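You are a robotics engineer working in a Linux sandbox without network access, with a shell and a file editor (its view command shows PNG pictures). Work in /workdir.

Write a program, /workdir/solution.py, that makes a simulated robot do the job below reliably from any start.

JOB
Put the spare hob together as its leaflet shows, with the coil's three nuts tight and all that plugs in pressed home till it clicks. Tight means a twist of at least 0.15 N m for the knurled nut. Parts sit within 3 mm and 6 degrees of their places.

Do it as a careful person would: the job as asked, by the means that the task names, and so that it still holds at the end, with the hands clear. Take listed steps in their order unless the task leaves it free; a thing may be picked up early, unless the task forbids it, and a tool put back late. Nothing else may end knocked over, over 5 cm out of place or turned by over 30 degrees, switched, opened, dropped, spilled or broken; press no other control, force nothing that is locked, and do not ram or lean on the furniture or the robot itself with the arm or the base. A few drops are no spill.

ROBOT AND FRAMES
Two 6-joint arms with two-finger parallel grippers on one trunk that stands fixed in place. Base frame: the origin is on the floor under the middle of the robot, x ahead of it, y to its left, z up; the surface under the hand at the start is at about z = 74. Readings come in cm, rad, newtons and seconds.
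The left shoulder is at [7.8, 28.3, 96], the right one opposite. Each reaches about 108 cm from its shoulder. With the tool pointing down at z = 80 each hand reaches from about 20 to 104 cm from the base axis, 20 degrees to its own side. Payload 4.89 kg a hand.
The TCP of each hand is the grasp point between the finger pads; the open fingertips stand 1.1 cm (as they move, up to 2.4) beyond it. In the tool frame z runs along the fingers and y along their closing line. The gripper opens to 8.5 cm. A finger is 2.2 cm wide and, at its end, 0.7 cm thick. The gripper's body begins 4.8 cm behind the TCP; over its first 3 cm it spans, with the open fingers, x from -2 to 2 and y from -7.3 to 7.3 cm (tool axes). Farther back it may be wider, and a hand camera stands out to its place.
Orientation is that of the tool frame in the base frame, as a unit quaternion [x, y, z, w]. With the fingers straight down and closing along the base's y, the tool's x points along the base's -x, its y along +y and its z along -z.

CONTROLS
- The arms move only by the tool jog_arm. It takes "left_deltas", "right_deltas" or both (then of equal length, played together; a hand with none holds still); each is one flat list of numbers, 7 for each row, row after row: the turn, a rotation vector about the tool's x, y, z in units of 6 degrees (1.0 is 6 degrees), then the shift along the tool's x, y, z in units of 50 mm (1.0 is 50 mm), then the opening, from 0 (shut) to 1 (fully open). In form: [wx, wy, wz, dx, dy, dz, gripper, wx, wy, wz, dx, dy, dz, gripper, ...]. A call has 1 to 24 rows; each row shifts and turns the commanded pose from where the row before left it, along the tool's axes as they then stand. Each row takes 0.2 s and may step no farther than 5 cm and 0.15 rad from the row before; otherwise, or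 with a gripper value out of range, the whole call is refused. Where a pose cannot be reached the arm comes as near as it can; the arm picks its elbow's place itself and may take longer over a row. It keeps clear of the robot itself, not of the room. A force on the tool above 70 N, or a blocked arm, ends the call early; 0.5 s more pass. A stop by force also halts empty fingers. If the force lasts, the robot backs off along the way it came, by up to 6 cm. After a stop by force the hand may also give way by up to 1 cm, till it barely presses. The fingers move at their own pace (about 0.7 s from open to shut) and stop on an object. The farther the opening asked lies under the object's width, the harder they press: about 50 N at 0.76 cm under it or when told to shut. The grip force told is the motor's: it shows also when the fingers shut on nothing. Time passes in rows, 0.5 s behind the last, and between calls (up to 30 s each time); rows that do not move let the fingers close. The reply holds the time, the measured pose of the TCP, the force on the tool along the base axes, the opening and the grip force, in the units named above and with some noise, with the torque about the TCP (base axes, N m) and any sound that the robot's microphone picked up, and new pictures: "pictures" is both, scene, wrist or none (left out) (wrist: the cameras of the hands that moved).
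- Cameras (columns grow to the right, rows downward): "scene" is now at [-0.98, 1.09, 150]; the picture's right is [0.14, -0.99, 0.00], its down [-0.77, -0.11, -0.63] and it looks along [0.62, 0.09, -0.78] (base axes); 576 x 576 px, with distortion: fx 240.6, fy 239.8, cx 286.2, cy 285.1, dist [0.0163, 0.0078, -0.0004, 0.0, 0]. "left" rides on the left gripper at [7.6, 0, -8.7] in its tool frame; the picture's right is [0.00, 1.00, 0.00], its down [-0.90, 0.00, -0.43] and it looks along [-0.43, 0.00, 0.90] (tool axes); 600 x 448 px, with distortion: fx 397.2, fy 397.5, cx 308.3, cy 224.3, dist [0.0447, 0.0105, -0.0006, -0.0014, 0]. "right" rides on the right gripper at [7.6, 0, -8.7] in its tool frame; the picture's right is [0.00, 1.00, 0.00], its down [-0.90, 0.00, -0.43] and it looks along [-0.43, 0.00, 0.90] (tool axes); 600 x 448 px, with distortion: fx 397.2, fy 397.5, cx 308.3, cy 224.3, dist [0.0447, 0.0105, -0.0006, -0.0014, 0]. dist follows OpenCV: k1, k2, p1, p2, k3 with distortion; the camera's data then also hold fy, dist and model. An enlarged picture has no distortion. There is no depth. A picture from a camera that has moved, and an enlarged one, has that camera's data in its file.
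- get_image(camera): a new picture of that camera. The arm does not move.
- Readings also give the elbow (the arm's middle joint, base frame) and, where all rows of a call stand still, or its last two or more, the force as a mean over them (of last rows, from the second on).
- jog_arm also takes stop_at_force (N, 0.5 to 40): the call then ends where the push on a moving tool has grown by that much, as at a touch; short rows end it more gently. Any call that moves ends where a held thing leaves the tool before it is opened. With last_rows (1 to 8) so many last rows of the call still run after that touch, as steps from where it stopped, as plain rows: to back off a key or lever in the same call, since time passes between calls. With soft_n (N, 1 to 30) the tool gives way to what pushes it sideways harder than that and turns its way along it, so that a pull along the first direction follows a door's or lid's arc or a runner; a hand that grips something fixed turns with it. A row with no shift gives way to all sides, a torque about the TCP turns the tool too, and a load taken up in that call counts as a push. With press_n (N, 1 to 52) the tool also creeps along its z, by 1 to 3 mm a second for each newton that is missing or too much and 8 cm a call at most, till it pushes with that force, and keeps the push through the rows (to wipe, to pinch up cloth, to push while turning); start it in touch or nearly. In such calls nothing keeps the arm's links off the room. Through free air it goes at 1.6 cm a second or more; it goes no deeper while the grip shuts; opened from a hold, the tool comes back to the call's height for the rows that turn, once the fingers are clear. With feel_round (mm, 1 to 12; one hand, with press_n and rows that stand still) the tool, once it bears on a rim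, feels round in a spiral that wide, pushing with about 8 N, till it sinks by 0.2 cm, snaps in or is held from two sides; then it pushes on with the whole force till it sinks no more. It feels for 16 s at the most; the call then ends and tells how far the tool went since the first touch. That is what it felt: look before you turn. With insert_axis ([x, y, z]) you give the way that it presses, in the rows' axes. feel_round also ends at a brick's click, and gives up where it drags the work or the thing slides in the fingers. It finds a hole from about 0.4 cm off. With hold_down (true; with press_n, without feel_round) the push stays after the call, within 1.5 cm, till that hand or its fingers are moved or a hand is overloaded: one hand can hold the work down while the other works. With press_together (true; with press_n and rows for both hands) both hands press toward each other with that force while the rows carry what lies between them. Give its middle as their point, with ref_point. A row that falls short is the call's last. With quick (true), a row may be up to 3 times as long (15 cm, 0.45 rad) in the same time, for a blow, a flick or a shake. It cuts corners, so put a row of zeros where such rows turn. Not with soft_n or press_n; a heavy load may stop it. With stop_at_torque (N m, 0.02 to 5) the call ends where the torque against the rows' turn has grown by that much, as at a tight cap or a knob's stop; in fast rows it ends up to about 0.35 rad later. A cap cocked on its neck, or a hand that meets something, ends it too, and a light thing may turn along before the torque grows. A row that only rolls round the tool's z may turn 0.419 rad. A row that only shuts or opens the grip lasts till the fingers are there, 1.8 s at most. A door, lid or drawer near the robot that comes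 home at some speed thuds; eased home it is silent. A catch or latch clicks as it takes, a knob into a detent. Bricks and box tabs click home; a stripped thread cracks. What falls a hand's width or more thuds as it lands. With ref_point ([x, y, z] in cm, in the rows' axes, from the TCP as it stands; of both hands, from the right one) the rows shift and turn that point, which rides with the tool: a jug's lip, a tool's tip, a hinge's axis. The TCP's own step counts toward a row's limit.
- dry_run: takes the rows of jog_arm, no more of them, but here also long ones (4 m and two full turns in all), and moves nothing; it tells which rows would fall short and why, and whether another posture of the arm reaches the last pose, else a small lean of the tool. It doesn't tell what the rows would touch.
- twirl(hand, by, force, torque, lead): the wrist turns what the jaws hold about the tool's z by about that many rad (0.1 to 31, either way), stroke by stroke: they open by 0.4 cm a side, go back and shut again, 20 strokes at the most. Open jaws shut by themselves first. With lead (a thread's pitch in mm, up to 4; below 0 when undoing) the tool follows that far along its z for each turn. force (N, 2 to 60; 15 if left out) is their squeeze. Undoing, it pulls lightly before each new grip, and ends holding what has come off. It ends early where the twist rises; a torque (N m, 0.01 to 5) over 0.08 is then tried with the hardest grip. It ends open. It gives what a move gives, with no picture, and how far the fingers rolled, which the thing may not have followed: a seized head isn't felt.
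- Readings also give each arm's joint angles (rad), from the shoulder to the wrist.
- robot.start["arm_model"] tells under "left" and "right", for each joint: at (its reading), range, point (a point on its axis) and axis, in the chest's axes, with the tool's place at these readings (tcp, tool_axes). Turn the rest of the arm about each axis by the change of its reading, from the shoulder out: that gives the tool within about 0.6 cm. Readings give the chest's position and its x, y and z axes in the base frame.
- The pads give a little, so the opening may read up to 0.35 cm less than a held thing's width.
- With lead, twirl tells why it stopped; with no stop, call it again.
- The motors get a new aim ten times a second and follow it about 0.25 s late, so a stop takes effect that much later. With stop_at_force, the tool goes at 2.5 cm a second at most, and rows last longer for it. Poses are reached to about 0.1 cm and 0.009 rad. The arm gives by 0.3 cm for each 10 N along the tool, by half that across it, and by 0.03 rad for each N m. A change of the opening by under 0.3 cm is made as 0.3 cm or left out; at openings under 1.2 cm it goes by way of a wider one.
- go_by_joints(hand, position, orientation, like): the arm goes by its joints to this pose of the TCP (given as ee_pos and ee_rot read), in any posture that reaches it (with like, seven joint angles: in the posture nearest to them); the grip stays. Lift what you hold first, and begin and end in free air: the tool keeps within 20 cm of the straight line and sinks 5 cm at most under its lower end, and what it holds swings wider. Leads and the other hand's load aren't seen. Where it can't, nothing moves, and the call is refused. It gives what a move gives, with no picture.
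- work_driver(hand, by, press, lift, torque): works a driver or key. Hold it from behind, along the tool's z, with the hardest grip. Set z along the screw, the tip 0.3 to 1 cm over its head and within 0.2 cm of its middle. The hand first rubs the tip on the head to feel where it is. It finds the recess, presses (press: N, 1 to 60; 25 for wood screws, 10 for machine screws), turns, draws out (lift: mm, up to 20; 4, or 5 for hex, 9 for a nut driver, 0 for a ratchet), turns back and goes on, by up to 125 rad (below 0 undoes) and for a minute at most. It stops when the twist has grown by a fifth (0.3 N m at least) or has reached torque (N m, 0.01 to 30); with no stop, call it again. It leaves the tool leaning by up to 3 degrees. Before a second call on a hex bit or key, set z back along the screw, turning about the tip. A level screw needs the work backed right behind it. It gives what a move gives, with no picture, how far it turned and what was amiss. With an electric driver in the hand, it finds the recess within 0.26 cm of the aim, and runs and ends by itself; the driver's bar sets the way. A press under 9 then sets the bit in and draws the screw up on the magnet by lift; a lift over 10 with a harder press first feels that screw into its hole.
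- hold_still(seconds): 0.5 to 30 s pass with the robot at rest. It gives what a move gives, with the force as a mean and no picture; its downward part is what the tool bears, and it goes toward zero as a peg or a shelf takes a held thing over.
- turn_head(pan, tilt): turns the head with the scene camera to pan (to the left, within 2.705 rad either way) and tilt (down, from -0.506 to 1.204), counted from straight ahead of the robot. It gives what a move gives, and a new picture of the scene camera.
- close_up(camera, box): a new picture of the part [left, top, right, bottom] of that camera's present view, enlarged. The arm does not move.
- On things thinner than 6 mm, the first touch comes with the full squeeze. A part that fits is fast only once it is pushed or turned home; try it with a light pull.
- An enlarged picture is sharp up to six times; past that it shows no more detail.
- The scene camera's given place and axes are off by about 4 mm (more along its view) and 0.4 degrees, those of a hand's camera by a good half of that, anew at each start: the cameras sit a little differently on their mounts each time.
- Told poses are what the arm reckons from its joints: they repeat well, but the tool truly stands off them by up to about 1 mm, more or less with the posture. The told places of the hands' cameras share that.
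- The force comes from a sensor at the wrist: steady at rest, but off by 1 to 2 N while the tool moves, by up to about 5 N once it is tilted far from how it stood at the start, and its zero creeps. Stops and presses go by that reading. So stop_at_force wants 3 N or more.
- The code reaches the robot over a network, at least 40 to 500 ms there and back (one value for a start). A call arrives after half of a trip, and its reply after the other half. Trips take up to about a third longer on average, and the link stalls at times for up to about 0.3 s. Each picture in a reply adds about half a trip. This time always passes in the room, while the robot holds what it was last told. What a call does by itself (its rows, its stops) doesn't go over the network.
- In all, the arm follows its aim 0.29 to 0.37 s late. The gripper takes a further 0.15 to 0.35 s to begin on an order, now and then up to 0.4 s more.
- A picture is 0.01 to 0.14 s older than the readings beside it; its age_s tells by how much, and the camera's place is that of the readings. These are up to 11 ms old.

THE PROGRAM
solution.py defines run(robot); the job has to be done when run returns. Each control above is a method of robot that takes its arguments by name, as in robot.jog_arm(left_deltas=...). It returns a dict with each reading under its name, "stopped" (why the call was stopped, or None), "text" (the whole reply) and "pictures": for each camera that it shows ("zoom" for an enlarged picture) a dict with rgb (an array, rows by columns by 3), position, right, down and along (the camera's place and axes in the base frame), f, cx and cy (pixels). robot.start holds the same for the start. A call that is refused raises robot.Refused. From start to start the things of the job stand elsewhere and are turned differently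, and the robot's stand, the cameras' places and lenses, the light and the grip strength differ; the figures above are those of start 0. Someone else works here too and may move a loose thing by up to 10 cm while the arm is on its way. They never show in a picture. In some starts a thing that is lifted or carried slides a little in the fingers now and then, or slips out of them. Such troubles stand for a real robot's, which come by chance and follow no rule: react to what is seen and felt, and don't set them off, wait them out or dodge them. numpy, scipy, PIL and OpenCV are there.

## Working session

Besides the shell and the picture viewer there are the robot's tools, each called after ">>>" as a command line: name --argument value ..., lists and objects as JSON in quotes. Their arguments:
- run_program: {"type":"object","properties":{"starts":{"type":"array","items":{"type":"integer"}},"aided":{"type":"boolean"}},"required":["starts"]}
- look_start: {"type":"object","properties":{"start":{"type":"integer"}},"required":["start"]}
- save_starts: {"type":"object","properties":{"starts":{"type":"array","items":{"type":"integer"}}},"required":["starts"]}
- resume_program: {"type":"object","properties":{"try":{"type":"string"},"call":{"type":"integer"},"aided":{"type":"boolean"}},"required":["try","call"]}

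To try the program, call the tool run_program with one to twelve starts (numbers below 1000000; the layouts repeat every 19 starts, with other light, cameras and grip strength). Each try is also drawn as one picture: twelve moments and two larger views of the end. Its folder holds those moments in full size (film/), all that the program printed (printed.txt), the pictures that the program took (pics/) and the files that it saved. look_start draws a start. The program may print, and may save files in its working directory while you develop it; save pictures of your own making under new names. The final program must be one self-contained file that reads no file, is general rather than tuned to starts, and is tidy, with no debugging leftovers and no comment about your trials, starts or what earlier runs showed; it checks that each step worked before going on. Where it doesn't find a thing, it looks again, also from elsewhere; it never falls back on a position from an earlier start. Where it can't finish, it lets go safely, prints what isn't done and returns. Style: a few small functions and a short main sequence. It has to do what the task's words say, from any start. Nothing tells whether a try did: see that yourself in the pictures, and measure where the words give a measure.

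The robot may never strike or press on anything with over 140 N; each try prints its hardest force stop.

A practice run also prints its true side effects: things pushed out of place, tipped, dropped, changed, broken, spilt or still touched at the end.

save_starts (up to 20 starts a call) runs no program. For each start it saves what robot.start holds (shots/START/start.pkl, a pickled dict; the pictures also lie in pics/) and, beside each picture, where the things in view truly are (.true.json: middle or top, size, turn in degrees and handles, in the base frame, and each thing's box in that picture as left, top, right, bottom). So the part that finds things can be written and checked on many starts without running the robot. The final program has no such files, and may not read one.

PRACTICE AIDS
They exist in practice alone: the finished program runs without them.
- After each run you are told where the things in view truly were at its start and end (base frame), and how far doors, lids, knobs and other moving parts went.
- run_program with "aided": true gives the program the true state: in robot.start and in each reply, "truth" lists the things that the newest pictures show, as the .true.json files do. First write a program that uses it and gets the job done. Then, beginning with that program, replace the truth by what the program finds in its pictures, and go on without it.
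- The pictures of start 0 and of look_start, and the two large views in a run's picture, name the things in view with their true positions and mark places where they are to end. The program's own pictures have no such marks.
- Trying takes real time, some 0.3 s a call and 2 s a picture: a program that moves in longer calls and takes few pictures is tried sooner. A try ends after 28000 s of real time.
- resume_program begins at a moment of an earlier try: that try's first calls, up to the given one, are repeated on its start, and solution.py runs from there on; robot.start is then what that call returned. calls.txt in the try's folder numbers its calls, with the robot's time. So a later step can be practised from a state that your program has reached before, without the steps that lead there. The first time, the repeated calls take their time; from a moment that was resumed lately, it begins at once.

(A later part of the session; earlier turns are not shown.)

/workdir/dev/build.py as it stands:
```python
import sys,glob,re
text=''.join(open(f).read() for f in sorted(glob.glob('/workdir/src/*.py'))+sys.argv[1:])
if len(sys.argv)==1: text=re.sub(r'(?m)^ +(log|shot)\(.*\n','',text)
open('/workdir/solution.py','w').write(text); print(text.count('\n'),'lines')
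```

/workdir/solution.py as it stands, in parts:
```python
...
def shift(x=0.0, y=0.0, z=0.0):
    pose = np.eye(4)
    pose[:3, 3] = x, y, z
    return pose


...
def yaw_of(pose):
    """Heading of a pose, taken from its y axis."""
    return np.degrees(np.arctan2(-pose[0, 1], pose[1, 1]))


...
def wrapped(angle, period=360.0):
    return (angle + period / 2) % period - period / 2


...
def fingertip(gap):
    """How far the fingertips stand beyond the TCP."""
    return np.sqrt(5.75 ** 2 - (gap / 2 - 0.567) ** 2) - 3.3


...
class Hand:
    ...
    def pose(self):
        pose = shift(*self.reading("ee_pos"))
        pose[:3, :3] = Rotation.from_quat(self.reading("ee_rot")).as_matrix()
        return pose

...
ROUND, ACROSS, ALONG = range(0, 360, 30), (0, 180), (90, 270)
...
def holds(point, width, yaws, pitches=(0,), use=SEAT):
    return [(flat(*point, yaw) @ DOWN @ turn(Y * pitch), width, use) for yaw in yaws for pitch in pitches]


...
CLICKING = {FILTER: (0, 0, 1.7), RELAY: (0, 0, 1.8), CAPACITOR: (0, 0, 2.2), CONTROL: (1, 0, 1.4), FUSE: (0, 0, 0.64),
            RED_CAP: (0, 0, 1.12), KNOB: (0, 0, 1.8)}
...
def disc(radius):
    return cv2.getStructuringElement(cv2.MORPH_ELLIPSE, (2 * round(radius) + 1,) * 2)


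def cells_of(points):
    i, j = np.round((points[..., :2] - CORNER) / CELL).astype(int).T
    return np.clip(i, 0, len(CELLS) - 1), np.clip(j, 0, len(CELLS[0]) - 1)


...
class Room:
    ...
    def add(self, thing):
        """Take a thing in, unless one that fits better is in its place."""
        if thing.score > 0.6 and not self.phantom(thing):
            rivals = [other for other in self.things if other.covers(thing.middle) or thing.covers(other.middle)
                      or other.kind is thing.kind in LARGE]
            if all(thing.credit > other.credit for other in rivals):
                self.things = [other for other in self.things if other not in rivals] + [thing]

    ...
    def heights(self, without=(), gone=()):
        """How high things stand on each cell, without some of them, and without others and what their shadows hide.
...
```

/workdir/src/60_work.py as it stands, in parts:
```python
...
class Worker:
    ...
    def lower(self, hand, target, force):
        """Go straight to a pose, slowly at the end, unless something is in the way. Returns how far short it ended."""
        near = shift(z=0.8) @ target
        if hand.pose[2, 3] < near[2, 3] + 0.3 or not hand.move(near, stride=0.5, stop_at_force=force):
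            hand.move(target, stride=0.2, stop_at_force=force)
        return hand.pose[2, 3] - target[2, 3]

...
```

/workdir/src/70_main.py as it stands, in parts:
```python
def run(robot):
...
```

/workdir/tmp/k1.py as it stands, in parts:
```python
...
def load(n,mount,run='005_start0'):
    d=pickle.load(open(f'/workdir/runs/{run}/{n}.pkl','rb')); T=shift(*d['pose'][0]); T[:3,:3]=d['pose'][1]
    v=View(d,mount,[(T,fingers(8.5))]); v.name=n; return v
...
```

```bash
cd /workdir && python3 -m py_compile solution.py && wc -l solution.py && awk 'length > 120 {print FILENAME": "FNR": "length}' src/*.py && grep -n "log(\|shot(" solution.py | head
```

```text
1798 solution.py
src/40_room.py: 313: 191
src/60_work.py: 160: 121
src/60_work.py: 304: 122
src/60_work.py: 348: 121
src/60_work.py: 374: 121
src/60_work.py: 403: 123
src/60_work.py: 532: 121
259:            self.blurs[blur] = cv2.GaussianBlur(np.log(self.rgb + 0.25 * np.median(self.rgb) + 5), (0, 0), blur)
795:    logs = np.log((cv2.GaussianBlur(view.rgb, (0, 0), 1.2) + 2) / (np.median(view.rgb[brightest(smooth)], 0) + 2))
894:        return self.score + 0.05 * np.log(self.kind.shape.radius)
```

```bash
cd /workdir && cat src/60_work.py
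```

```text
# ---------------------------------------------------------------- moving things

LIFTS = sorted(itertools.product((0, 2, 4, 7, 10, 14, 20), repeat=2), key=lambda pair: sum(pair) + max(pair))
LOOKOUTS = {-1: [(45, -35, 0, 0), (60, -35, 0, 12), (72, -35, 0, 25), (72, -8, 0, 25), (60, -8, 0, 12), (45, -8, 0, 0)],
            1: [(45, 20, 0, 0), (60, 20, 0, 12), (72, 20, 0, 25), (50, 24, 90, 35)]}


def in_hand(kind):
    """The slack of a held thing's pose, in the tool's axes."""
    return np.array([0.15, 0.05, 0.3, 1.5 * (kind in LARGE), 4, kind in LARGE])


class Worker:
    """Both hands and what they know of the room."""

    def __init__(self, robot):
        self.hands = [Hand(robot, "left", 1), Hand(robot, "right", -1)]
        self.room = Room()
        self.base = self.load = self.first_seen = None

    # ------------------------------------------------------------ getting about

    def free_ways(self, hand, target, margin, inward):
        """The corners of ways on which a hand, and what it holds, keep a margin from everything.

        They begin with a lift, which may lead inward: away from the wall and from the end of the arm's reach.
        """
        points, middle = hand_points(round(hand.opening, 1), 0, margin), flat(58, 10 * hand.sign, 95) @ DOWN
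        if self.load:
            points = np.vstack([points, apply(inv(self.load.grip), self.load.thing.kind.shape.skin)])
        heights = self.room.heights([self.load.thing] if self.load else [])
        heights = cv2.dilate(np.float32(heights), disc(3 * margin)) + 0.7
        aside = inward * (middle - hand.pose)[:2, 3] / (norm((middle - hand.pose)[:2, 3]) + 1)
        for via, (first, last) in itertools.product(([], [middle]), LIFTS):
            corners = [shift(*aside * first, first) @ hand.pose, *via, shift(z=last) @ target]
            poses = (pose for start, end in zip(corners, corners[1:]) for pose in hand.way(start, end, 1.0))
            if posture(hand.sign, corners[0]) and all(clear(heights, hand, pose, points, 0) for pose in poses):
                yield corners[first == 0:] + [target] * (last > 0)

    def travel(self, hand, target):
        """Take a hand to a pose, over whatever is in the way."""
        ways = (self.free_ways(hand, target, *leeway) for leeway in ((0.9, 0), (0.1, 0), (0.1, 0.6), (0.1, 1.5)))
        corners = next(itertools.chain(*ways), None)
        if corners is None:
            raise Trouble(f"there is no free way for the {hand.side} hand")
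        stopped = hand.move(*corners, stride=2.5 if self.load else 4.0)
        if stopped or norm(hand.pose[:3, 3] - target[:3, 3]) > 1:
            raise Trouble(f"the {hand.side} hand was held up on its way ({stopped})")

    def park(self, hand):
        if hand.pose[2, 3] < 96:
            self.travel(hand, PARKS[hand.sign])
        elif norm(hand.pose[:3, 3] - PARKS[hand.sign][:3, 3]) > 2:
            hand.move(PARKS[hand.sign])

    def use(self, hand):
        """Get the other hand out of the way."""
        self.park(self.hands[hand is self.hands[0]])

    def lower(self, hand, target, force):
        """Go straight to a pose, slowly at the end, unless something is in the way. Returns how far short it ended."""
        near = shift(z=0.8) @ target
        if hand.pose[2, 3] < near[2, 3] + 0.3 or not hand.move(near, stride=0.5, stop_at_force=force):
            hand.move(target, stride=0.2, stop_at_force=force)
        return hand.pose[2, 3] - target[2, 3]

    # ------------------------------------------------------------ looking

    def survey(self, offset=0, wanted=None):
        """Look over the table from above, all of it or until a wanted kind has turned up."""
        for hand in self.hands[::-1]:
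            self.use(hand)
            self.park(hand)
            hand.opening = WIDE
            along_wall = [(55, None, -90, 0), (78, None, -90, 0)] * (hand.sign > 0)
            for x, y, yaw, slant in LOOKOUTS[hand.sign] + along_wall:
                hand.move(eyeing([x - abs(offset), y + offset if y else self.room.wall - 12, 112], 0, yaw, slant))
                self.room.inspect(hand, bool(wanted))
                if wanted and not self.room.lacks(wanted):
                    return

    def go_round(self, point, kind):
        """Bring a camera to three sides of a point in turn. Gives the hand that carries it each time."""
        heights, points = self.room.heights(), hand_points(WIDE, 0.2, 1.5)
        for side in (0, 100, -100):
            poses = [(hand, eyeing([*point[:2], self.room.level + 1], 26 + 0.7 * kind.shape.radius, yaw, slant))
                     for yaw in (side, side / 2 + 15) for slant in (20, 10, 35, 45) for hand in self.hands]
            hand, pose = next((entry for entry in poses if clear(heights, *entry, points)), (None, None))
            if hand:
                self.use(hand)
                hand.opening = WIDE
                self.travel(hand, pose)
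                yield hand

    def look_round(self, kind, point):
        """Look for a thing that has been moved on the table."""
        for hand in self.go_round(point, kind):
            self.room.inspect(hand)
            if not self.room.lacks(kind):
                return

    def look_at_base(self, hand, *close):
        """A picture and enlarged parts of it, with the camera's place set right by how the base is seen."""
        views = [hand.look(), *map(hand.look, close)]
        pose, score = fit(views[:1], self.room.hob().shape, self.base.pose, np.array([1, 1, 0.3, 0.4, 0.4, 3]))
        for view in views * (score > 0.5):
            view.pose = self.base.pose @ inv(pose) @ view.pose
        return views

    def look_among(self, kind, carried, point, reach):
        """Take a dropped thing in if it is seen near a point, borne by the base or by other things."""
        corners = np.r_[point[:2], self.room.level + 3] + CUBE * np.r_[[reach + kind.shape.radius] * 2, 1.5]
        pairs = [self.look_at_base(hand, corners) for hand in self.go_round(point, kind)]
        for view in itertools.chain(*pairs):
            view.screens += self.room.screens(point)
        log("HUNT", kind.name, point, reach)
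        things = self.room.spot([close for _, close in pairs], kind, carried, point, reach) if len(pairs) > 1 else []
        tinted = [(wide, colour_masks(wide)[1]) for wide, _ in pairs]
        for thing in things:
            thing.score = sorted(copy.copy(thing).weigh(*seen).score for seen in tinted)[len(tinted) // 2]
        thing = max(things, key=lambda thing: thing.score, default=Thing(kind, carried, 0))
        log("best", thing.score, thing.middle, thing.pose[2, 2])
        log([shot("hunt", view, thing, Thing(kind, carried)) for view in itertools.chain(*pairs)] and "")
        if thing.score > 0.55:
            self.room.things = [other for other in self.room.things if other.kind is not kind or other.score > SURE]
            self.room.things.append(Thing(kind, thing.pose, 0.9))

    def hunt(self, kind, carried):
        """Look for a dropped thing: round where it fell, where something new shows on the base, then everywhere."""
        point, room = apply(carried, kind.shape.middle), self.room
        self.look_round(kind, point)
        if room.lacks(kind) and kind not in LARGE and norm((point - self.base.middle)[:2]) < 22 + kind.shape.radius:
            views = [self.look_at_base(hand)[0] for hand in self.go_round(self.base.middle, BASE)]
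            log([shot("novel", view, Thing(kind, carried)) for view in views] and "")
            for place in room.novelties(views, self.base) if views else ():
                if room.lacks(kind):
                    self.look_among(kind, carried, place, 1 + kind.shape.radius / 2)
        if room.lacks(kind, LIKELY) and kind not in LARGE:
            self.survey(0, kind)
        if room.lacks(kind, SURE if kind in LARGE else LIKELY):
            self.look_among(kind, carried, point, 6)

    def look_again(self, thing):
        """Forget a thing and look for it anew, first where it was thought to be."""
        kind, room = thing.kind, self.room
        on_base = kind is not BASE and self.base.covers(thing.middle)
        room.things.remove(thing)
        room.missed.append(thing)
        if on_base:
            room.dropped.setdefault(kind, thing.pose)
            self.look_among(kind, thing.pose, thing.middle, 1.0)
        else:
            self.look_round(kind, thing.middle)
        if kind is not BASE and room.lacks(kind, LIKELY):
            self.hunt(kind, room.dropped.setdefault(kind, thing.pose))

    def find(self, kind):
        """The loose thing of a kind that is known best. Failing one, the table is searched twice, then where it fell."""
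        kind, room = CRADLE if kind is FUSE and not self.room.counts[FUSE] else kind, self.room
        for offset in (6, -6, 0, None):
            least = LIKELY if offset or kind is NUT else 0.62
            found = [thing for thing in room.things
                     if thing.kind is kind and thing.seat is None and thing.score > least]
            if found:
                return max(found, key=lambda thing: thing.score)
            if offset:
                self.survey(offset, kind)
            elif offset == 0 and kind in room.dropped:
                room.missed = []
                self.hunt(kind, room.dropped[kind])
        raise Trouble(f"the {kind.name} is nowhere to be seen")

    def strays(self):
        """The loose things that lie on the base."""
        return [thing for thing in self.room.things
                if thing.seat is None and thing is not self.base and self.base.covers(thing.middle)]

    def close_look(self, hand, thing, margin=0.0):
        """An enlarged picture of a thing, with its neighbours noted as what may hide it."""
        points = np.vstack(thing.hulls())
        view = hand.look(np.vstack([points + margin * corner for corner in CUBE]))
        view.screens += self.room.screens(thing.middle, [thing])
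        return view

    def sight(self, hand, thing):
        """Look again at a thing under the hand. Returns whether it lies as it was thought to."""
        view, kind = self.close_look(hand, thing, 0.5), thing.kind
        turned = [nudged(thing.pose, np.r_[np.zeros(5), yaw]) for yaw in range(-12, 13, 4)]
        coarse, _ = search([view], kind.shape, turned, 1.2)[0]
        pose, score = max((fit([view], kind.shape, start) for start in (thing.pose, coarse)), key=score_of)
        log("sight", kind.name, score, (pose - thing.pose)[:2, 3], wrapped(yaw_of(pose) - yaw_of(thing.pose)))
        shot("sight", view, Thing(kind, pose))
        if kind in self.room.dropped and kind not in LARGE:
            level = self.room.level + BOARD * (thing in self.strays())
            other, rival = locate([view], kind, [shift(z=level) @ rest for rest in kind.rests()], thing.middle, 1.0)
            log("rival", rival, other[2, 2], pose[2, 2])
            if rival > max(score + 0.06, 0.55) and not (kind in TWO_FACED and abs(other[2, :3] @ pose[2, :3]) > 0.99):
                thing.pose = other
                return False
        if score < (0.48 if kind is COVER else 0.55):
            raise Trouble(f"the {kind.name} is not where it was")
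        flipped = kind in TWO_FACED and wrong_way_up(view, kind, pose)
        thing.score = max(thing.score, score)
        thing.pose = pose @ shift(*2 * kind.shape.middle) @ turn(X * 180) if flipped else pose
        return not flipped

    def sight_grip(self, move):
        """Note how a thing sits between the fingers while it still rests where it was, and how that looks."""
        hand, thing = move.hand, move.thing
        view = self.close_look(hand, thing, 0.5)
        pose, score = fit([view], thing.kind.shape, thing.pose, ON_TABLE * [1, 1, 0, 0, 0, thing.kind in LARGE])
        log("gripped", score, (pose - thing.pose)[:2, 3], wrapped(yaw_of(pose) - yaw_of(thing.pose)))
        shot("gripped", view, Thing(thing.kind, pose))
        thing.pose = pose if score > 0.5 else thing.pose
        self.load = move._replace(grip=inv(thing.pose) @ hand.pose)
        self.first_seen, _ = fit([view.within(hand.pose)], thing.kind.shape, inv(self.load.grip), in_hand(thing.kind))

    def sight_load(self):
        """See whether the held thing has slid or sagged between the fingers, and allow for it."""
        hand, kind, before = self.load.hand, self.load.thing.kind, self.first_seen
        points = apply(hand.pose @ before, kind.shape.skin)
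        view = hand.look(np.vstack([points + 0.5 * corner - 0.5 * Z for corner in CUBE])).within(hand.pose)
        slides = [-way * hand.pose[2, :3] for way in (0, 0.3, 0.6, 0.9)]
        fits = [fit([view], kind.shape, shift(*slide) @ before, in_hand(kind)) for slide in slides]
        seen, score = fits[np.argmax([score for _, score in fits] - 0.1 * norm(slides, axis=1))]
        change = norm(apply(seen, kind.shape.skin) - apply(before, kind.shape.skin), axis=1).max()
        log("held", score, change, (seen - before)[:3, 3], turn_of(seen @ inv(before)))
        shot("held", view, Thing(kind, seen))
        if score < 0.45:
            raise Trouble(f"the {kind.name} has twisted in the fingers")
        if change > 0.24:
            self.load, self.first_seen = self.load._replace(grip=self.load.grip @ before @ inv(seen)), seen

    def sight_base(self, hand, seat):
        """Find the base, with all that is on it, so that a seat on it is placed as this hand sees it from here."""
        view, base, hob = hand.look(), self.base, self.room.hob()
        if self.load:
            view.screens += [(hand.pose @ inv(self.load.grip), self.load.thing.kind.shape.solids)]
        slack = np.array([1, 1, 0.15, 0.4, 0.4, 5])
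        pose, score = fit([view], hob.shape, base.pose, slack)
        if score < 0.55:
            moved, _ = locate([view], hob, [shift(z=self.room.level)], base.middle, 12)
            pose, score = max((pose, score), fit([view], hob.shape, moved, slack), key=score_of)
        log("base", score, (pose - base.pose)[:3, 3], turn_of(pose @ inv(base.pose)))
        shot("base", view, Thing(hob, pose))
        if score < 0.45:
            raise Trouble("the base is not where it was")
        spot = view.ground(view.project(apply(pose, seat[:3, 3])), self.room.level + seat[2, 3])
        base.pose = flat(*spot, yaw_of(pose)) @ shift(*-seat[:3, 3])
        for thing in self.room.things:
            thing.pose = thing.pose if thing.seat is None else base.pose @ thing.seat

    def in_place(self, hand, thing):
        """Whether a part that has just been let go is seen in its seat."""
        hand.grip(WIDE)
        self.sight_base(hand, thing.seat)
        view = self.close_look(hand, thing)
        pose, score = fit([view], thing.kind.shape, thing.pose)
        log("review", score, (pose - thing.pose)[:2, 3], wrapped(yaw_of(pose) - yaw_of(thing.pose)))
        shot("review", view, Thing(thing.kind, pose))
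        return score > 0.55 and norm((pose - thing.pose)[:2, 3]) < 0.3

    # ------------------------------------------------------------ handling

    def check_grip(self, move):
        if not -0.4 < move.hand.gap - move.width < 0.12:
            raise Slip(f"the hand does not hold the {move.thing.kind.name}")

    def take(self, move):
        hand, thing = move.hand, move.thing
        hand.settle(shift(z=3) @ thing.pose @ move.grip)
        short = self.lower(hand, thing.pose @ move.grip, 6)
        if short > 0.25:
            raise Trouble(f"the fingers met something at the {thing.kind.name}")
        if move.play:
            hand.grip(move.width - (0.25 if move.width < 1 else 0.8))
            log("grip", short, hand.gap, move.width, hand.reading("gripper_force"))
            self.check_grip(move)

    def let_go(self, move):
        move.hand.grip(move.width + 2 * max(move.play, 0.25))
        move.hand.move(shift(z=4) @ move.hand.pose, stride=1.5)
        self.load = None

    def drag(self, move):
        """Slide a thing over the table, with the side that is gripped just clear of it."""
        hand, thing, up = move.hand, move.thing, shift(z=0.3 * (move.play > 0))
        hand.move(up @ hand.pose)
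        poses = [up @ pose @ move.grip for pose in dragged_through(thing.pose, move.target, 0.3)]
        stopped = hand.jog(poses, stop_at_force=25)
        hand.move(inv(up) @ hand.pose)
        reached = hand.pose @ inv(move.grip)
        thing.pose = flat(*reached[:2, 3], self.room.level, yaw_of(reached))
        if stopped:
            raise Trouble(f"the {thing.kind.name} met something")
        self.let_go(move)

    def carry(self, target):
        """Bring the load to just over a pose. Returns how high over it the load is clear of everything."""
        hand, thing = self.load.hand, self.load.thing
        under = apply(target, thing.kind.shape.skin)
        rise = (cv2.dilate(np.float32(self.room.heights([thing])), disc(2))[cells_of(under)] - under[:, 2]).max(initial=0)
        self.travel(hand, shift(z=rise + 1.2) @ target @ self.load.grip)
        self.check_grip(self.load)
        return rise

    def put_down(self, target):
        self.carry(target)
        move = self.load
        self.lower(move.hand, shift(z=-0.4) @ target @ move.grip, 4)
        fall = move.thing.kind.bottom(target) - self.room.level
        move.thing.pose = shift(z=-fall * (fall < 0.8)) @ target
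        self.let_go(move)

    def put_back(self):
        """Put the load where it came from, or on a free spot if that was on the base."""
        hand, thing, grip, width = self.load[:4]
        planner = Planner(self.room, self.hands, thing)
        spots = [pose for rest in thing.kind.rests() if thing in self.strays() for pose in planner.spots(rest)
                 if (pose @ grip)[2, 2] < -0.47 and planner.fits(hand, pose @ grip, width, LEEWAYS[2])]
        self.put_down([*spots, thing.pose][0])

    def push(self, hand, force):
        """Push down with a force, and ease off again. A hard push starts from the arm's own springing."""
        way = hand.give()
        if force > 40:
            hand.move(shift(*12 * way) @ hand.pose, stride=0.2)
        if not hand.move(shift(*(16 + 1.2 * force) * way) @ hand.pose, stride=0.2, stop_at_force=min(force, 38)):
            hand.move(shift(*-(16 + 1.2 * force + 12 * (force > 40)) * way) @ hand.pose, stride=0.5)

    def press_home(self, hand, most=50):
        """Push harder and harder until something clicks. Returns whether it did."""
        for force in (12, 24, 38, 50):
            if force <= most and not hand.clicked:
                self.push(hand, force)
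                log("pushed", force, hand.pose[2, 3], hand.clicked)
        return hand.clicked

    def rub(self, hand):
        """Bear down on the load and move it round a small circle, so that it slips off any ledge."""
        start = hand.pose
        borne = shift(*10 * hand.give()) @ start
        hand.move(borne, *(shift(*point) @ borne for point in circle(0, 0, 0, 0.4)[:, :3]), borne, start, stride=0.3)

    def bear_down(self, hand, kind, tool, most):
        """Lower the load and push it, with so much force at most. Returns whether the hand has come down to its pose."""
        short = self.lower(hand, tool, 5)
        log("lowered", short, hand.reading("force"), bool(hand.reply["stopped"]))
        if kind is COIL and short < 0.8:
            self.rub(hand)
            self.lower(hand, tool, 5)
        if kind in CLICKING and short < 1:
            self.press_home(hand, most)
        else:
            self.push(hand, 5 if kind is NUT else 9)
        log("depth", (hand.pose - tool)[:3, 3], hand.reading("torque"))
        return hand.pose[2, 3] < tool[2, 3] + 0.28

    def thread(self, hand, kind, tool):
        """Lower the load onto its pegs or pins, feeling round for them if need be. Returns whether they went in."""
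        if self.bear_down(hand, kind, tool, 38) and kind not in CLICKING or hand.clicked:
            return True
        if kind is FUSE:
            return hand.pose[2, 3] < tool[2, 3] + 0.5
        hand.jog([hand.pose] * 2, press_n=8, feel_round=3, insert_axis=(-hand.pose[2, :3]).tolist())
        log("felt", (hand.pose - tool)[:3, 3])
        return self.bear_down(hand, kind, shift(*(hand.pose - tool)[:2, 3]) @ tool, 50) or hand.clicked

    def press_on(self, thing):
        """Press a part home with the shut fingertips."""
        hand = self.hands[0]
        tool = min((thing.pose @ tips @ shift(z=-fingertip(0)) for tips, _, _ in holds(CLICKING[thing.kind], 0, ACROSS)),
                   key=lambda pose: abs(wrapped(yaw_of(pose) + 30)))
        self.use(hand)
        hand.grip(0)
        self.travel(hand, shift(z=4) @ tool)
        self.sight_base(hand, thing.seat)
        tool = shift(*(apply(thing.pose, CLICKING[thing.kind]) - tool[:3, 3])[:2]) @ tool
        hand.settle(shift(z=1.5) @ tool)
        self.lower(hand, tool, 5)
        hand.clicked = False
        clicked = self.press_home(hand)
        hand.move(shift(z=5) @ tool, stride=1.5)
        return clicked

    def tighten(self, hand, tool):
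        """Run a nut down its post. Returns whether it is tight."""
        for height in (0.3, 0.1, 0.1, 0.1, 0.1, 0.1):
            stopped = hand.order("twirl", hand=hand.side, by=16, lead=1.0, torque=0.25)
            log("twirl", hand.pose[2, 3] - tool[2, 3], hand.reading("force"), hand.gap)
            if stopped and height > 0.1 and hand.pose[2, 3] > tool[2, 3] + 0.33:
                self.let_go(self.load)
                raise Stuck("a nut binds before it is down")
            if stopped:
                return "twist" in stopped
            hand.opening = hand.gap
            hand.move(shift(z=tool[2, 3] + height - hand.pose[2, 3]) @ hand.pose, stride=0.2, stop_at_force=5)
        return False

    def set_on(self, seat):
        """Bring the load over its seat and lower it onto what is to hold it. Returns the tool pose in which it is home."""
        hand, kind = self.load.hand, self.load.thing.kind
        lookout = shift(-13 * (kind is COVER)) @ seat
        hand.clicked = False
        for _ in range(4):
            rise = self.carry(self.base.pose @ lookout)
            self.sight_load()
            self.sight_base(hand, seat)
            tool = self.base.pose @ seat @ self.load.grip
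            if norm((hand.pose - self.base.pose @ lookout @ self.load.grip)[:2, 3]) < 1.5:
                if kind is COVER:
                    hand.move(shift(z=rise + 1.2) @ tool, stride=2.0)
                    self.lower(hand, shift(z=2.4) @ tool, 5)
                hand.settle(shift(z=2.3 if kind is COVER else rise + 0.5) @ tool)
                log("aim", (hand.pose - tool)[:2, 3], turn_of(hand.pose @ inv(tool)))
                if self.thread(hand, kind, shift(z=0.6 * (kind is NUT)) @ tool):
                    return tool
                hand.move(shift(z=rise + 1.2) @ tool, stride=1.0)
        raise Trouble(f"the {kind.name} does not go on")

    def seat(self, target):
        """Put the load on the base, make it fast and check that it is."""
        move, seat = self.load, inv(self.base.pose) @ target
        hand, thing, tool = move.hand, move.thing, self.set_on(seat)
        fast = self.tighten(hand, tool) if thing.kind is NUT else hand.clicked
        log("seated", fast, hand.pose[2, 3] - tool[2, 3])
        thing.pose = self.base.pose @ seat
        thing.settle(seat)
        self.let_go(move)
        if not fast and (thing.kind is NUT or not self.in_place(hand, thing)
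                         or thing.kind in CLICKING and not self.press_on(thing)):
            raise Trouble(f"the {thing.kind.name} does not sit right")

    def perform(self, move):
        """Make one move. Returns whether it was made: it is not when a closer look calls for another plan."""
        hand, thing = move.hand, move.thing
        log("MOVE", hand.side, thing.kind.name, move.use, move.play, thing.middle, move.target[:2, 3])
        self.use(hand)
        hand.opening = min(move.width + 2 * move.play, WIDE)
        self.travel(hand, hover(thing.pose @ move.grip))
        if not self.sight(hand, thing):
            return False
        self.take(move)
        if move.use == DRAG:
            self.drag(move)
            return True
        if thing.kind is CRADLE:
            self.room.things.append(Thing(CRADLE, thing.pose))
            thing.kind, self.room.counts[FUSE] = FUSE, 1
        self.sight_grip(move)
        hand.move(shift(z=1.5) @ hand.pose, stride=0.5)
        (self.seat if move.use == SEAT else self.put_down)(move.target)
        return True

    def recover(self, move, trouble):
        """Put back what is still held, or else look for the thing anew."""
        hand, thing = move.hand, move.thing
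        self.room.shunned.append(thing.pose @ move.grip)
        if self.load and not isinstance(trouble, Slip):
            with contextlib.suppress(Slip):
                return self.put_back()
        carried = hand.pose @ inv(self.load.grip) if self.load else None
        self.let_go(move)
        if carried is None:
            return self.look_again(thing)
        self.room.things.remove(thing)
        self.room.dropped[thing.kind] = carried
        return self.hunt(thing.kind, carried)

    def attempt(self, move):
        """Make a move, or else recover from what went wrong in it. Returns whether it was made."""
        try:
            return self.perform(move)
        except Trouble as trouble:
            print(f"Trying again: {trouble}.")
            log("TROUBLE", trouble, move.hand.pose[:3, 3])
            self.recover(move, trouble)
            return False

    def prepare(self):
        """Find the things, and pull the base within reach."""
        for hand in self.hands:
            hand.calibrate()
        self.survey()
        log("room", [(t.kind.name, *t.middle[:2].round().tolist(), round(float(t.score), 2)) for t in self.room.things])
        for _ in range(8):
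            self.base = self.find(BASE)
            if beyond_reach(self.base.pose) < 0.3:
                return self.base.settle(UPRIGHT)
            self.attempt(plan(self.room, self.hands, self.base, nearer(self.base, self.find(COVER)), False))
        raise Trouble("the base would not come within reach")

    def next_move(self, thing, step):
        """The next move for a step's part or for one that has to come off the base. None if there is no way."""
        due = thing.kind is step[0] or thing.kind is CRADLE
        goals = seats(self.base.pose, step) if due else Planner(self.room, self.hands, thing).spots(UPRIGHT)
        try:
            return plan(self.room, self.hands, thing, goals, due)
        except Trouble as trouble:
            print(f"Looking again: {trouble}.")
            log("NO PLAN", trouble, thing.middle, thing.pose[2, :3])
            return None

    def install(self, step):
        """Do one step of the leaflet. What has fallen on the base is taken off it first."""
        kind, self.room.shunned = step[0], []
        for _ in range(20):
            thing = next(iter(self.strays()), None) or self.find(kind)
            goal = next(filter(thing.sits_in, seats(self.base.pose, step)), None)
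            if goal is not None and thing.kind is kind and kind not in (*CLICKING, NUT):
                return thing.settle(inv(self.base.pose) @ goal)
            move = self.next_move(thing, step)
            if not move:
                self.room.shunned = []
                self.look_again(thing)
            elif self.attempt(move):
                if move.use == SEAT:
                    return
                if move.thing is not thing:
                    self.look_round(thing.kind, thing.middle)
        raise Trouble(f"the {kind.name} would not go to its place")

    def retire(self):
        """Put down what is held, where it came from or else where it is, and take both hands away."""
        with contextlib.suppress(Trouble):
            if self.load:
                self.put_back()
        with contextlib.suppress(Trouble):
            if self.load:
                self.lower(self.load.hand, shift(z=self.room.level - self.load.hand.pose[2, 3]) @ self.load.hand.pose, 4)
                self.let_go(self.load)
        self.load = None
        for hand in sorted(self.hands, key=lambda hand: hand.pose[2, 3]):
            try:
                self.park(hand)
            except Trouble:
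                hand.move(shift(z=12) @ hand.pose, stop_at_force=15)
```

```bash
cd /workdir && cat dev/ed.py && python3 - <<'EOF'
import sys
sys.path.insert(0,'dev')
p='src/60_work.py'
s=open(p).read()
def sub(a,b):
    global s
    assert s.count(a)==1,(a,s.count(a))
    s=s.replace(a,b)
sub('"""The loose thing of a kind that is known best. Failing one, the table is searched twice, then where it fell."""','"""The best known loose thing of a kind. Failing one, the table is searched twice, then where it fell."""')
sub('''        rise = (cv2.dilate(np.float32(self.room.heights([thing])), disc(2))[cells_of(under)] - under[:, 2]).max(initial=0)
''','''        heights = cv2.dilate(np.float32(self.room.heights([thing])), disc(2))
        rise = (heights[cells_of(under)] - under[:, 2]).max(initial=0)
''')
sub('"""Lower the load and push it, with so much force at most. Returns whether the hand has come down to its pose."""','"""Lower the load and push it, with so much force at most. Returns whether the hand has reached its pose."""')
sub('''        tool = min((thing.pose @ tips @ shift(z=-fingertip(0)) for tips, _, _ in holds(CLICKING[thing.kind], 0, ACROSS)),
                   key=lambda pose: abs(wrapped(yaw_of(pose) + 30)))
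''','''        tools = (thing.pose @ tips @ shift(z=-fingertip(0)) for tips, _, _ in holds(CLICKING[thing.kind], 0, ACROSS))
        tool = min(tools, key=lambda pose: abs(wrapped(yaw_of(pose) + 30)))
''')
sub('"""Bring the load over its seat and lower it onto what is to hold it. Returns the tool pose in which it is home."""','"""Bring the load over its seat and lower it onto what holds it. Returns the tool pose in which it is home."""')
sub('''                self.lower(self.load.hand, shift(z=self.room.level - self.load.hand.pose[2, 3]) @ self.load.hand.pose, 4)
''','''                hand = self.load.hand
                self.lower(hand, shift(z=self.room.level - hand.pose[2, 3]) @ hand.pose, 4)
''')
open(p,'w').write(s)
EOF
python3 dev/build.py && python3 -m py_compile solution.py && awk 'length > 120 {print FILENAME": "FNR": "length}' solution.py; wc -l solution.py
python3 - <<'EOF'
# crude undefined-name check
import ast, builtins
src=open('/workdir/solution.py').read()
t=ast.parse(src)
glob=set(dir(builtins))
for n in t.body:
    if isinstance(n,(ast.FunctionDef,ast.ClassDef)): glob.add(n.name)
    elif isinstance(n,(ast.Import,ast.ImportFrom)):
        for a in n.names: glob.add((a.asname or a.name).split('.')[0])
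    else:
        for m in ast.walk(n):
            if isinstance(m,ast.Name) and isinstance(m.ctx,ast.Store): glob.add(m.id)
used=set()
def chk(fn):
    loc=set()
    for m in ast.walk(fn):
        if isinstance(m,ast.Name) and isinstance(m.ctx,ast.Store): loc.add(m.id)
        if isinstance(m,ast.arg): loc.add(m.arg)
        if isinstance(m,ast.FunctionDef): loc.add(m.name)
        if isinstance(m,ast.ExceptHandler) and m.name: loc.add(m.name)
    loads={m.id for m in ast.walk(fn) if isinstance(m,ast.Name) and isinstance(m.ctx,ast.Load)}
    for x in loads-loc-glob: print('undefined',fn.name,x)
    st={m.id for m in ast.walk(fn) if isinstance(m,ast.Name) and isinstance(m.ctx,ast.Store)}
    for x in st-loads-{'_'}: print('unused local',fn.name,x)
    for a in fn.args.args:
        if a.arg not in loads and a.arg!='self': print('unused arg',fn.name,a.arg)
for n in t.body:
    if isinstance(n,ast.FunctionDef): chk(n)
    if isinstance(n,ast.ClassDef):
        for m in n.body:
            if isinstance(m,ast.FunctionDef): chk(m)
loads={m.id for m in ast.walk(t) if isinstance(m,ast.Name) and isinstance(m.ctx,ast.Load)}|{m.attr for m in ast.walk(t) if isinstance(m,ast.Attribute)}
for g in glob-set(dir(builtins))-loads: print('unused global',g)
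for n in t.body:
    if isinstance(n,ast.ClassDef):
        for m in n.body:
            if isinstance(m,ast.FunctionDef) and m.name not in loads and not m.name.startswith('__'): print('unused method',n.name,m.name)
EOF
```

```text
def sub(f,a,b,n=1):
    f='/workdir/'+f; s=open(f).read(); assert s.count(a)==n,(f,a,s.count(a)); open(f,'w').write(s.replace(a,b))
def between(f,a,b,new):
    """replace from the start of a up to (not including) b"""
    f='/workdir/'+f; s=open(f).read(); i=s.index(a); j=s.index(b,i) if b else len(s); open(f,'w').write(s[:i]+new+s[j:])
1800 lines
1800 solution.py
unused global least_squares
```

```bash
cd /workdir && grep -n "least_squares" src/*.py dev/dbg.py dev/e?.py; head -40 solution.py; cat src/70_main.py
```

```text
src/10_geometry.py:10:from scipy.optimize import least_squares
import collections
import contextlib
import copy
import functools
import itertools
import re

import cv2
import numpy as np
from scipy.optimize import least_squares
from scipy.spatial import cKDTree
from scipy.spatial.transform import Rotation

# Lengths are in cm and angles in degrees. A pose is a 4 x 4 matrix.
X, Y, Z = np.eye(3)
CUBE = np.array([[i, j, k] for i in (-1, 1) for j in (-1, 1) for k in (-1, 1)])


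class Trouble(Exception):
    """A step did not work."""


class Stuck(Exception):
    """The job cannot be carried on."""


class Slip(Trouble):
    """A held thing has left the fingers."""


# ---------------------------------------------------------------- poses

def shift(x=0.0, y=0.0, z=0.0):
    pose = np.eye(4)
    pose[:3, 3] = x, y, z
    return pose


def turn(vector):
    pose = np.eye(4)


def run(robot):
    worker, to_do = Worker(robot), list(STEPS)
    try:
        worker.prepare()
        while to_do:
            worker.install(to_do[0])
            to_do.pop(0)
        print("The hob is put together.")
    except (Trouble, Stuck, robot.Refused) as trouble:
        print(f"Stopped: {trouble}. Not put in: {', '.join(step[0].name for step in to_do)}.")
    worker.retire()
```

```bash
cd /workdir && sed -i '/^from scipy.optimize import least_squares$/d' src/10_geometry.py && python3 - <<'EOF'
p='/workdir/src/10_geometry.py'
s=open(p).read()
s='''"""Puts the spare hob together.

The things are found by fitting their shapes to the hand cameras' pictures. Each part is then taken, seen in the
fingers, set on the base and pressed or screwed home, in the order of the leaflet. What slips out is looked for again.
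"""
'''+s
open(p,'w').write(s)
p='/workdir/src/70_main.py'
s=open(p).read()
s=s.replace('def run(robot):\n','def run(robot):\n    """Find the things, do the steps of the leaflet one by one, and take the hands away."""\n')
open(p,'w').write(s)
EOF
python3 dev/build.py && python3 -m py_compile solution.py && head -16 solution.py && grep -n "^STEPS" -A16 solution.py; grep -n "#" solution.py | head -60
```

```text
1805 lines
"""Puts the spare hob together.

The things are found by fitting their shapes to the hand cameras' pictures. Each part is then taken, seen in the
fingers, set on the base and pressed or screwed home, in the order of the leaflet. What slips out is looked for again.
"""
import collections
import contextlib
import copy
import functools
import itertools
import re

import cv2
import numpy as np
from scipy.spatial import cKDTree
from scipy.spatial.transform import Rotation
756:STEPS = [(CHOKE, 0, 6, 0, 0), (SINK, 7.19, -5.6, 0, 90), (FAN, 5.8, 6.2, 0, 0),
757-         (FILTER, 0, 0, 0, 90), (RELAY, 4, 0, 0, 90), (CAPACITOR, -0.6, -6, 0, 90), (CAPACITOR, 2.9, -6, 0, 90),
758-         (CONTROL, -10.19, 0, 0, -90), (FUSE, -4.59, 0, 1.09, 90),
759-         *((SPACER, x, y, 0, 0) for x, y in POSTS), (COIL, 0.8, 0, 2.8, 0), *((NUT, x, y, 3.22, 0) for x, y in POSTS),
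760-         (RED_CAP, 0.8, 0, 3.95, 0), (COVER, -1.6, 0, -0.2, 0), (KNOB, -10.19, -4, 5.35, 0)]
761-
762-
763-# ---------------------------------------------------------------- the table and what lies on it
764-
765-CELL = 0.2
766-SURE, LIKELY = 0.75, 0.68
767-CORNER = np.array([0.0, -80.0])
768-CELLS = np.moveaxis(np.mgrid[:650, :900], 0, -1) * CELL + CORNER
769-
770-
771-def disc(radius):
772-    return cv2.getStructuringElement(cv2.MORPH_ELLIPSE, (2 * round(radius) + 1,) * 2)
18:# Lengths are in cm and angles in degrees. A pose is a 4 x 4 matrix.
35:# ---------------------------------------------------------------- poses
88:# ---------------------------------------------------------------- shapes
214:# ---------------------------------------------------------------- fitting shapes to pictures
385:# ---------------------------------------------------------------- the arms
558:# ---------------------------------------------------------------- the hob's parts
672:# Parts that only the holes in their undersides tell up from down: how far apart these are, and how wide.
677:# A hold: the pose of the fingertips in a part's axes, the width between them and the most that it is good for.
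731:    NUT: [hold for hold in round_holds(0.85, 0.3, 2.14, 1.4) if not 0.6 < hold[0][2, 2] < 0.9],  # not onto the collar
751:# The parts that plug in, and where a fingertip may press on each.
755:# The leaflet: each part's x, y, height and turn on the circuit board, in the order of the steps.
763:# ---------------------------------------------------------------- the table and what lies on it
1090:# ---------------------------------------------------------------- planning
1280:# ---------------------------------------------------------------- moving things
1300:    # ------------------------------------------------------------ getting about
1346:    # ------------------------------------------------------------ looking
1527:    # ------------------------------------------------------------ handling
```

>>> run_program --starts '[63,64]'

```text
start 63: the program ran to its end; ended at 1865 s after 876 calls; force stops 0; side effects: none; picture: runs/037_start63/film.png
truly, at the start (base frame, cm): fan middle [73.7, -19.7, 74.7], turned -148.0 degrees; heat sink middle [65.6, -28.8, 75.2], turned -7.0 degrees; copper choke middle [53.5, 18.2, 74.7], turned -96.0 degrees; copper coil middle [88.5, -12.2, 74.9], turned -91.0 degrees; white spacer middle [76.4, -10.0, 75.4], turned 12.0 degrees; white spacer middle [46.4, -32.8, 75.4], turned 82.0 degrees; white spacer middle [65.8, 0.2, 75.4], turned 130.0 degrees; glass-topped cover middle [82.6, 43.6, 77.7], turned -106.0 degrees; black capacitor middle [55.4, -11.1, 74.8], turned 142.0 degrees; black capacitor middle [53.5, -0.7, 74.8], turned -10.0 degrees; blue relay middle [59.3, -2.9, 74.9], turned -38.0 degrees; yellow filter middle [73.7, -35.1, 74.6], turned -112.0 degrees; fuse middle [65.8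, 47.8, 75.2], turned -90.0 degrees; control board middle [59.6, 43.5, 75.2], turned 60.0 degrees; knurled nut middle [57.5, 9.9, 74.7], turned -118.0 degrees; knurled nut middle [84.6, -23.9, 74.7], turned -171.0 degrees
truly, at the end (base frame, cm): copper choke middle [78.5, 19.2, 75.8], turned -98.0 degrees; glass-topped cover middle [77.0, 13.1, 78.6], turned -90.0 degrees; fuse middle [74.0, 13.2, 76.5], turned -90.0 degrees; control board middle [68.4, 13.2, 78.6], turned -90.0 degrees; knurled nut middle [86.9, 13.1, 79.0], turned -129.0 degrees; hob knob middle [68.3, 9.2, 81.7], turned 80.0 degrees
Trying again: the knob does not sit right.
The hob is put together.

start 64: the program ran to its end; ended at 1699 s after 783 calls; force stops 0; side effects: none; picture: runs/037_start64/film.png
truly, at the start (base frame, cm): fan middle [65.4, -5.9, 74.7], turned -148.0 degrees; heat sink middle [53.4, -15.6, 75.2], turned 71.0 degrees; copper choke middle [60.7, -25.1, 74.7], turned -59.0 degrees; copper coil middle [89.9, -7.2, 74.9], turned -89.0 degrees; white spacer middle [77.8, -22.2, 75.4], turned 151.0 degrees; white spacer middle [55.3, -4.3, 75.4], turned 50.0 degrees; white spacer middle [94.9, -23.2, 75.4], turned 33.0 degrees; glass-topped cover middle [83.0, 39.5, 77.7], turned -90.0 degrees; black capacitor middle [68.5, -26.9, 74.8], turned -39.0 degrees; black capacitor middle [88.9, -31.1, 74.8], turned -3.0 degrees; blue relay middle [57.9, 19.9, 74.9], turned 157.0 degrees; yellow filter middle [87.7, -24.1, 74.6], turned 143.0 degrees; control board middle [76.0, 54.7, 75.2], turned 164.0 degrees; knurled nut middle [68.1, 27.0, 74.7], turned 102.0 degrees; knurled nut middle [78.5, -16.7, 74.7], turned 50.0 degrees;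 knurled nut middle [80.2, -27.6, 74.7], turned 74.0 degrees
truly, at the end (base frame, cm): fan middle [84.3, 19.5, 75.8], turned -180.0 degrees; copper coil middle [80.4, 13.3, 78.7], turned -90.0 degrees; glass-topped cover middle [76.9, 13.3, 78.6], turned -90.0 degrees; blue relay middle [82.5, 13.3, 76.1], turned 91.0 degrees; control board middle [68.3, 13.3, 78.6], turned -90.0 degrees; knurled nut middle [74.7, 5.8, 79.0], turned 83.0 degrees; hob knob middle [68.3, 9.3, 81.7], turned -45.0 degrees
Trying again: the hand does not hold the filter.
The hob is put together.
```

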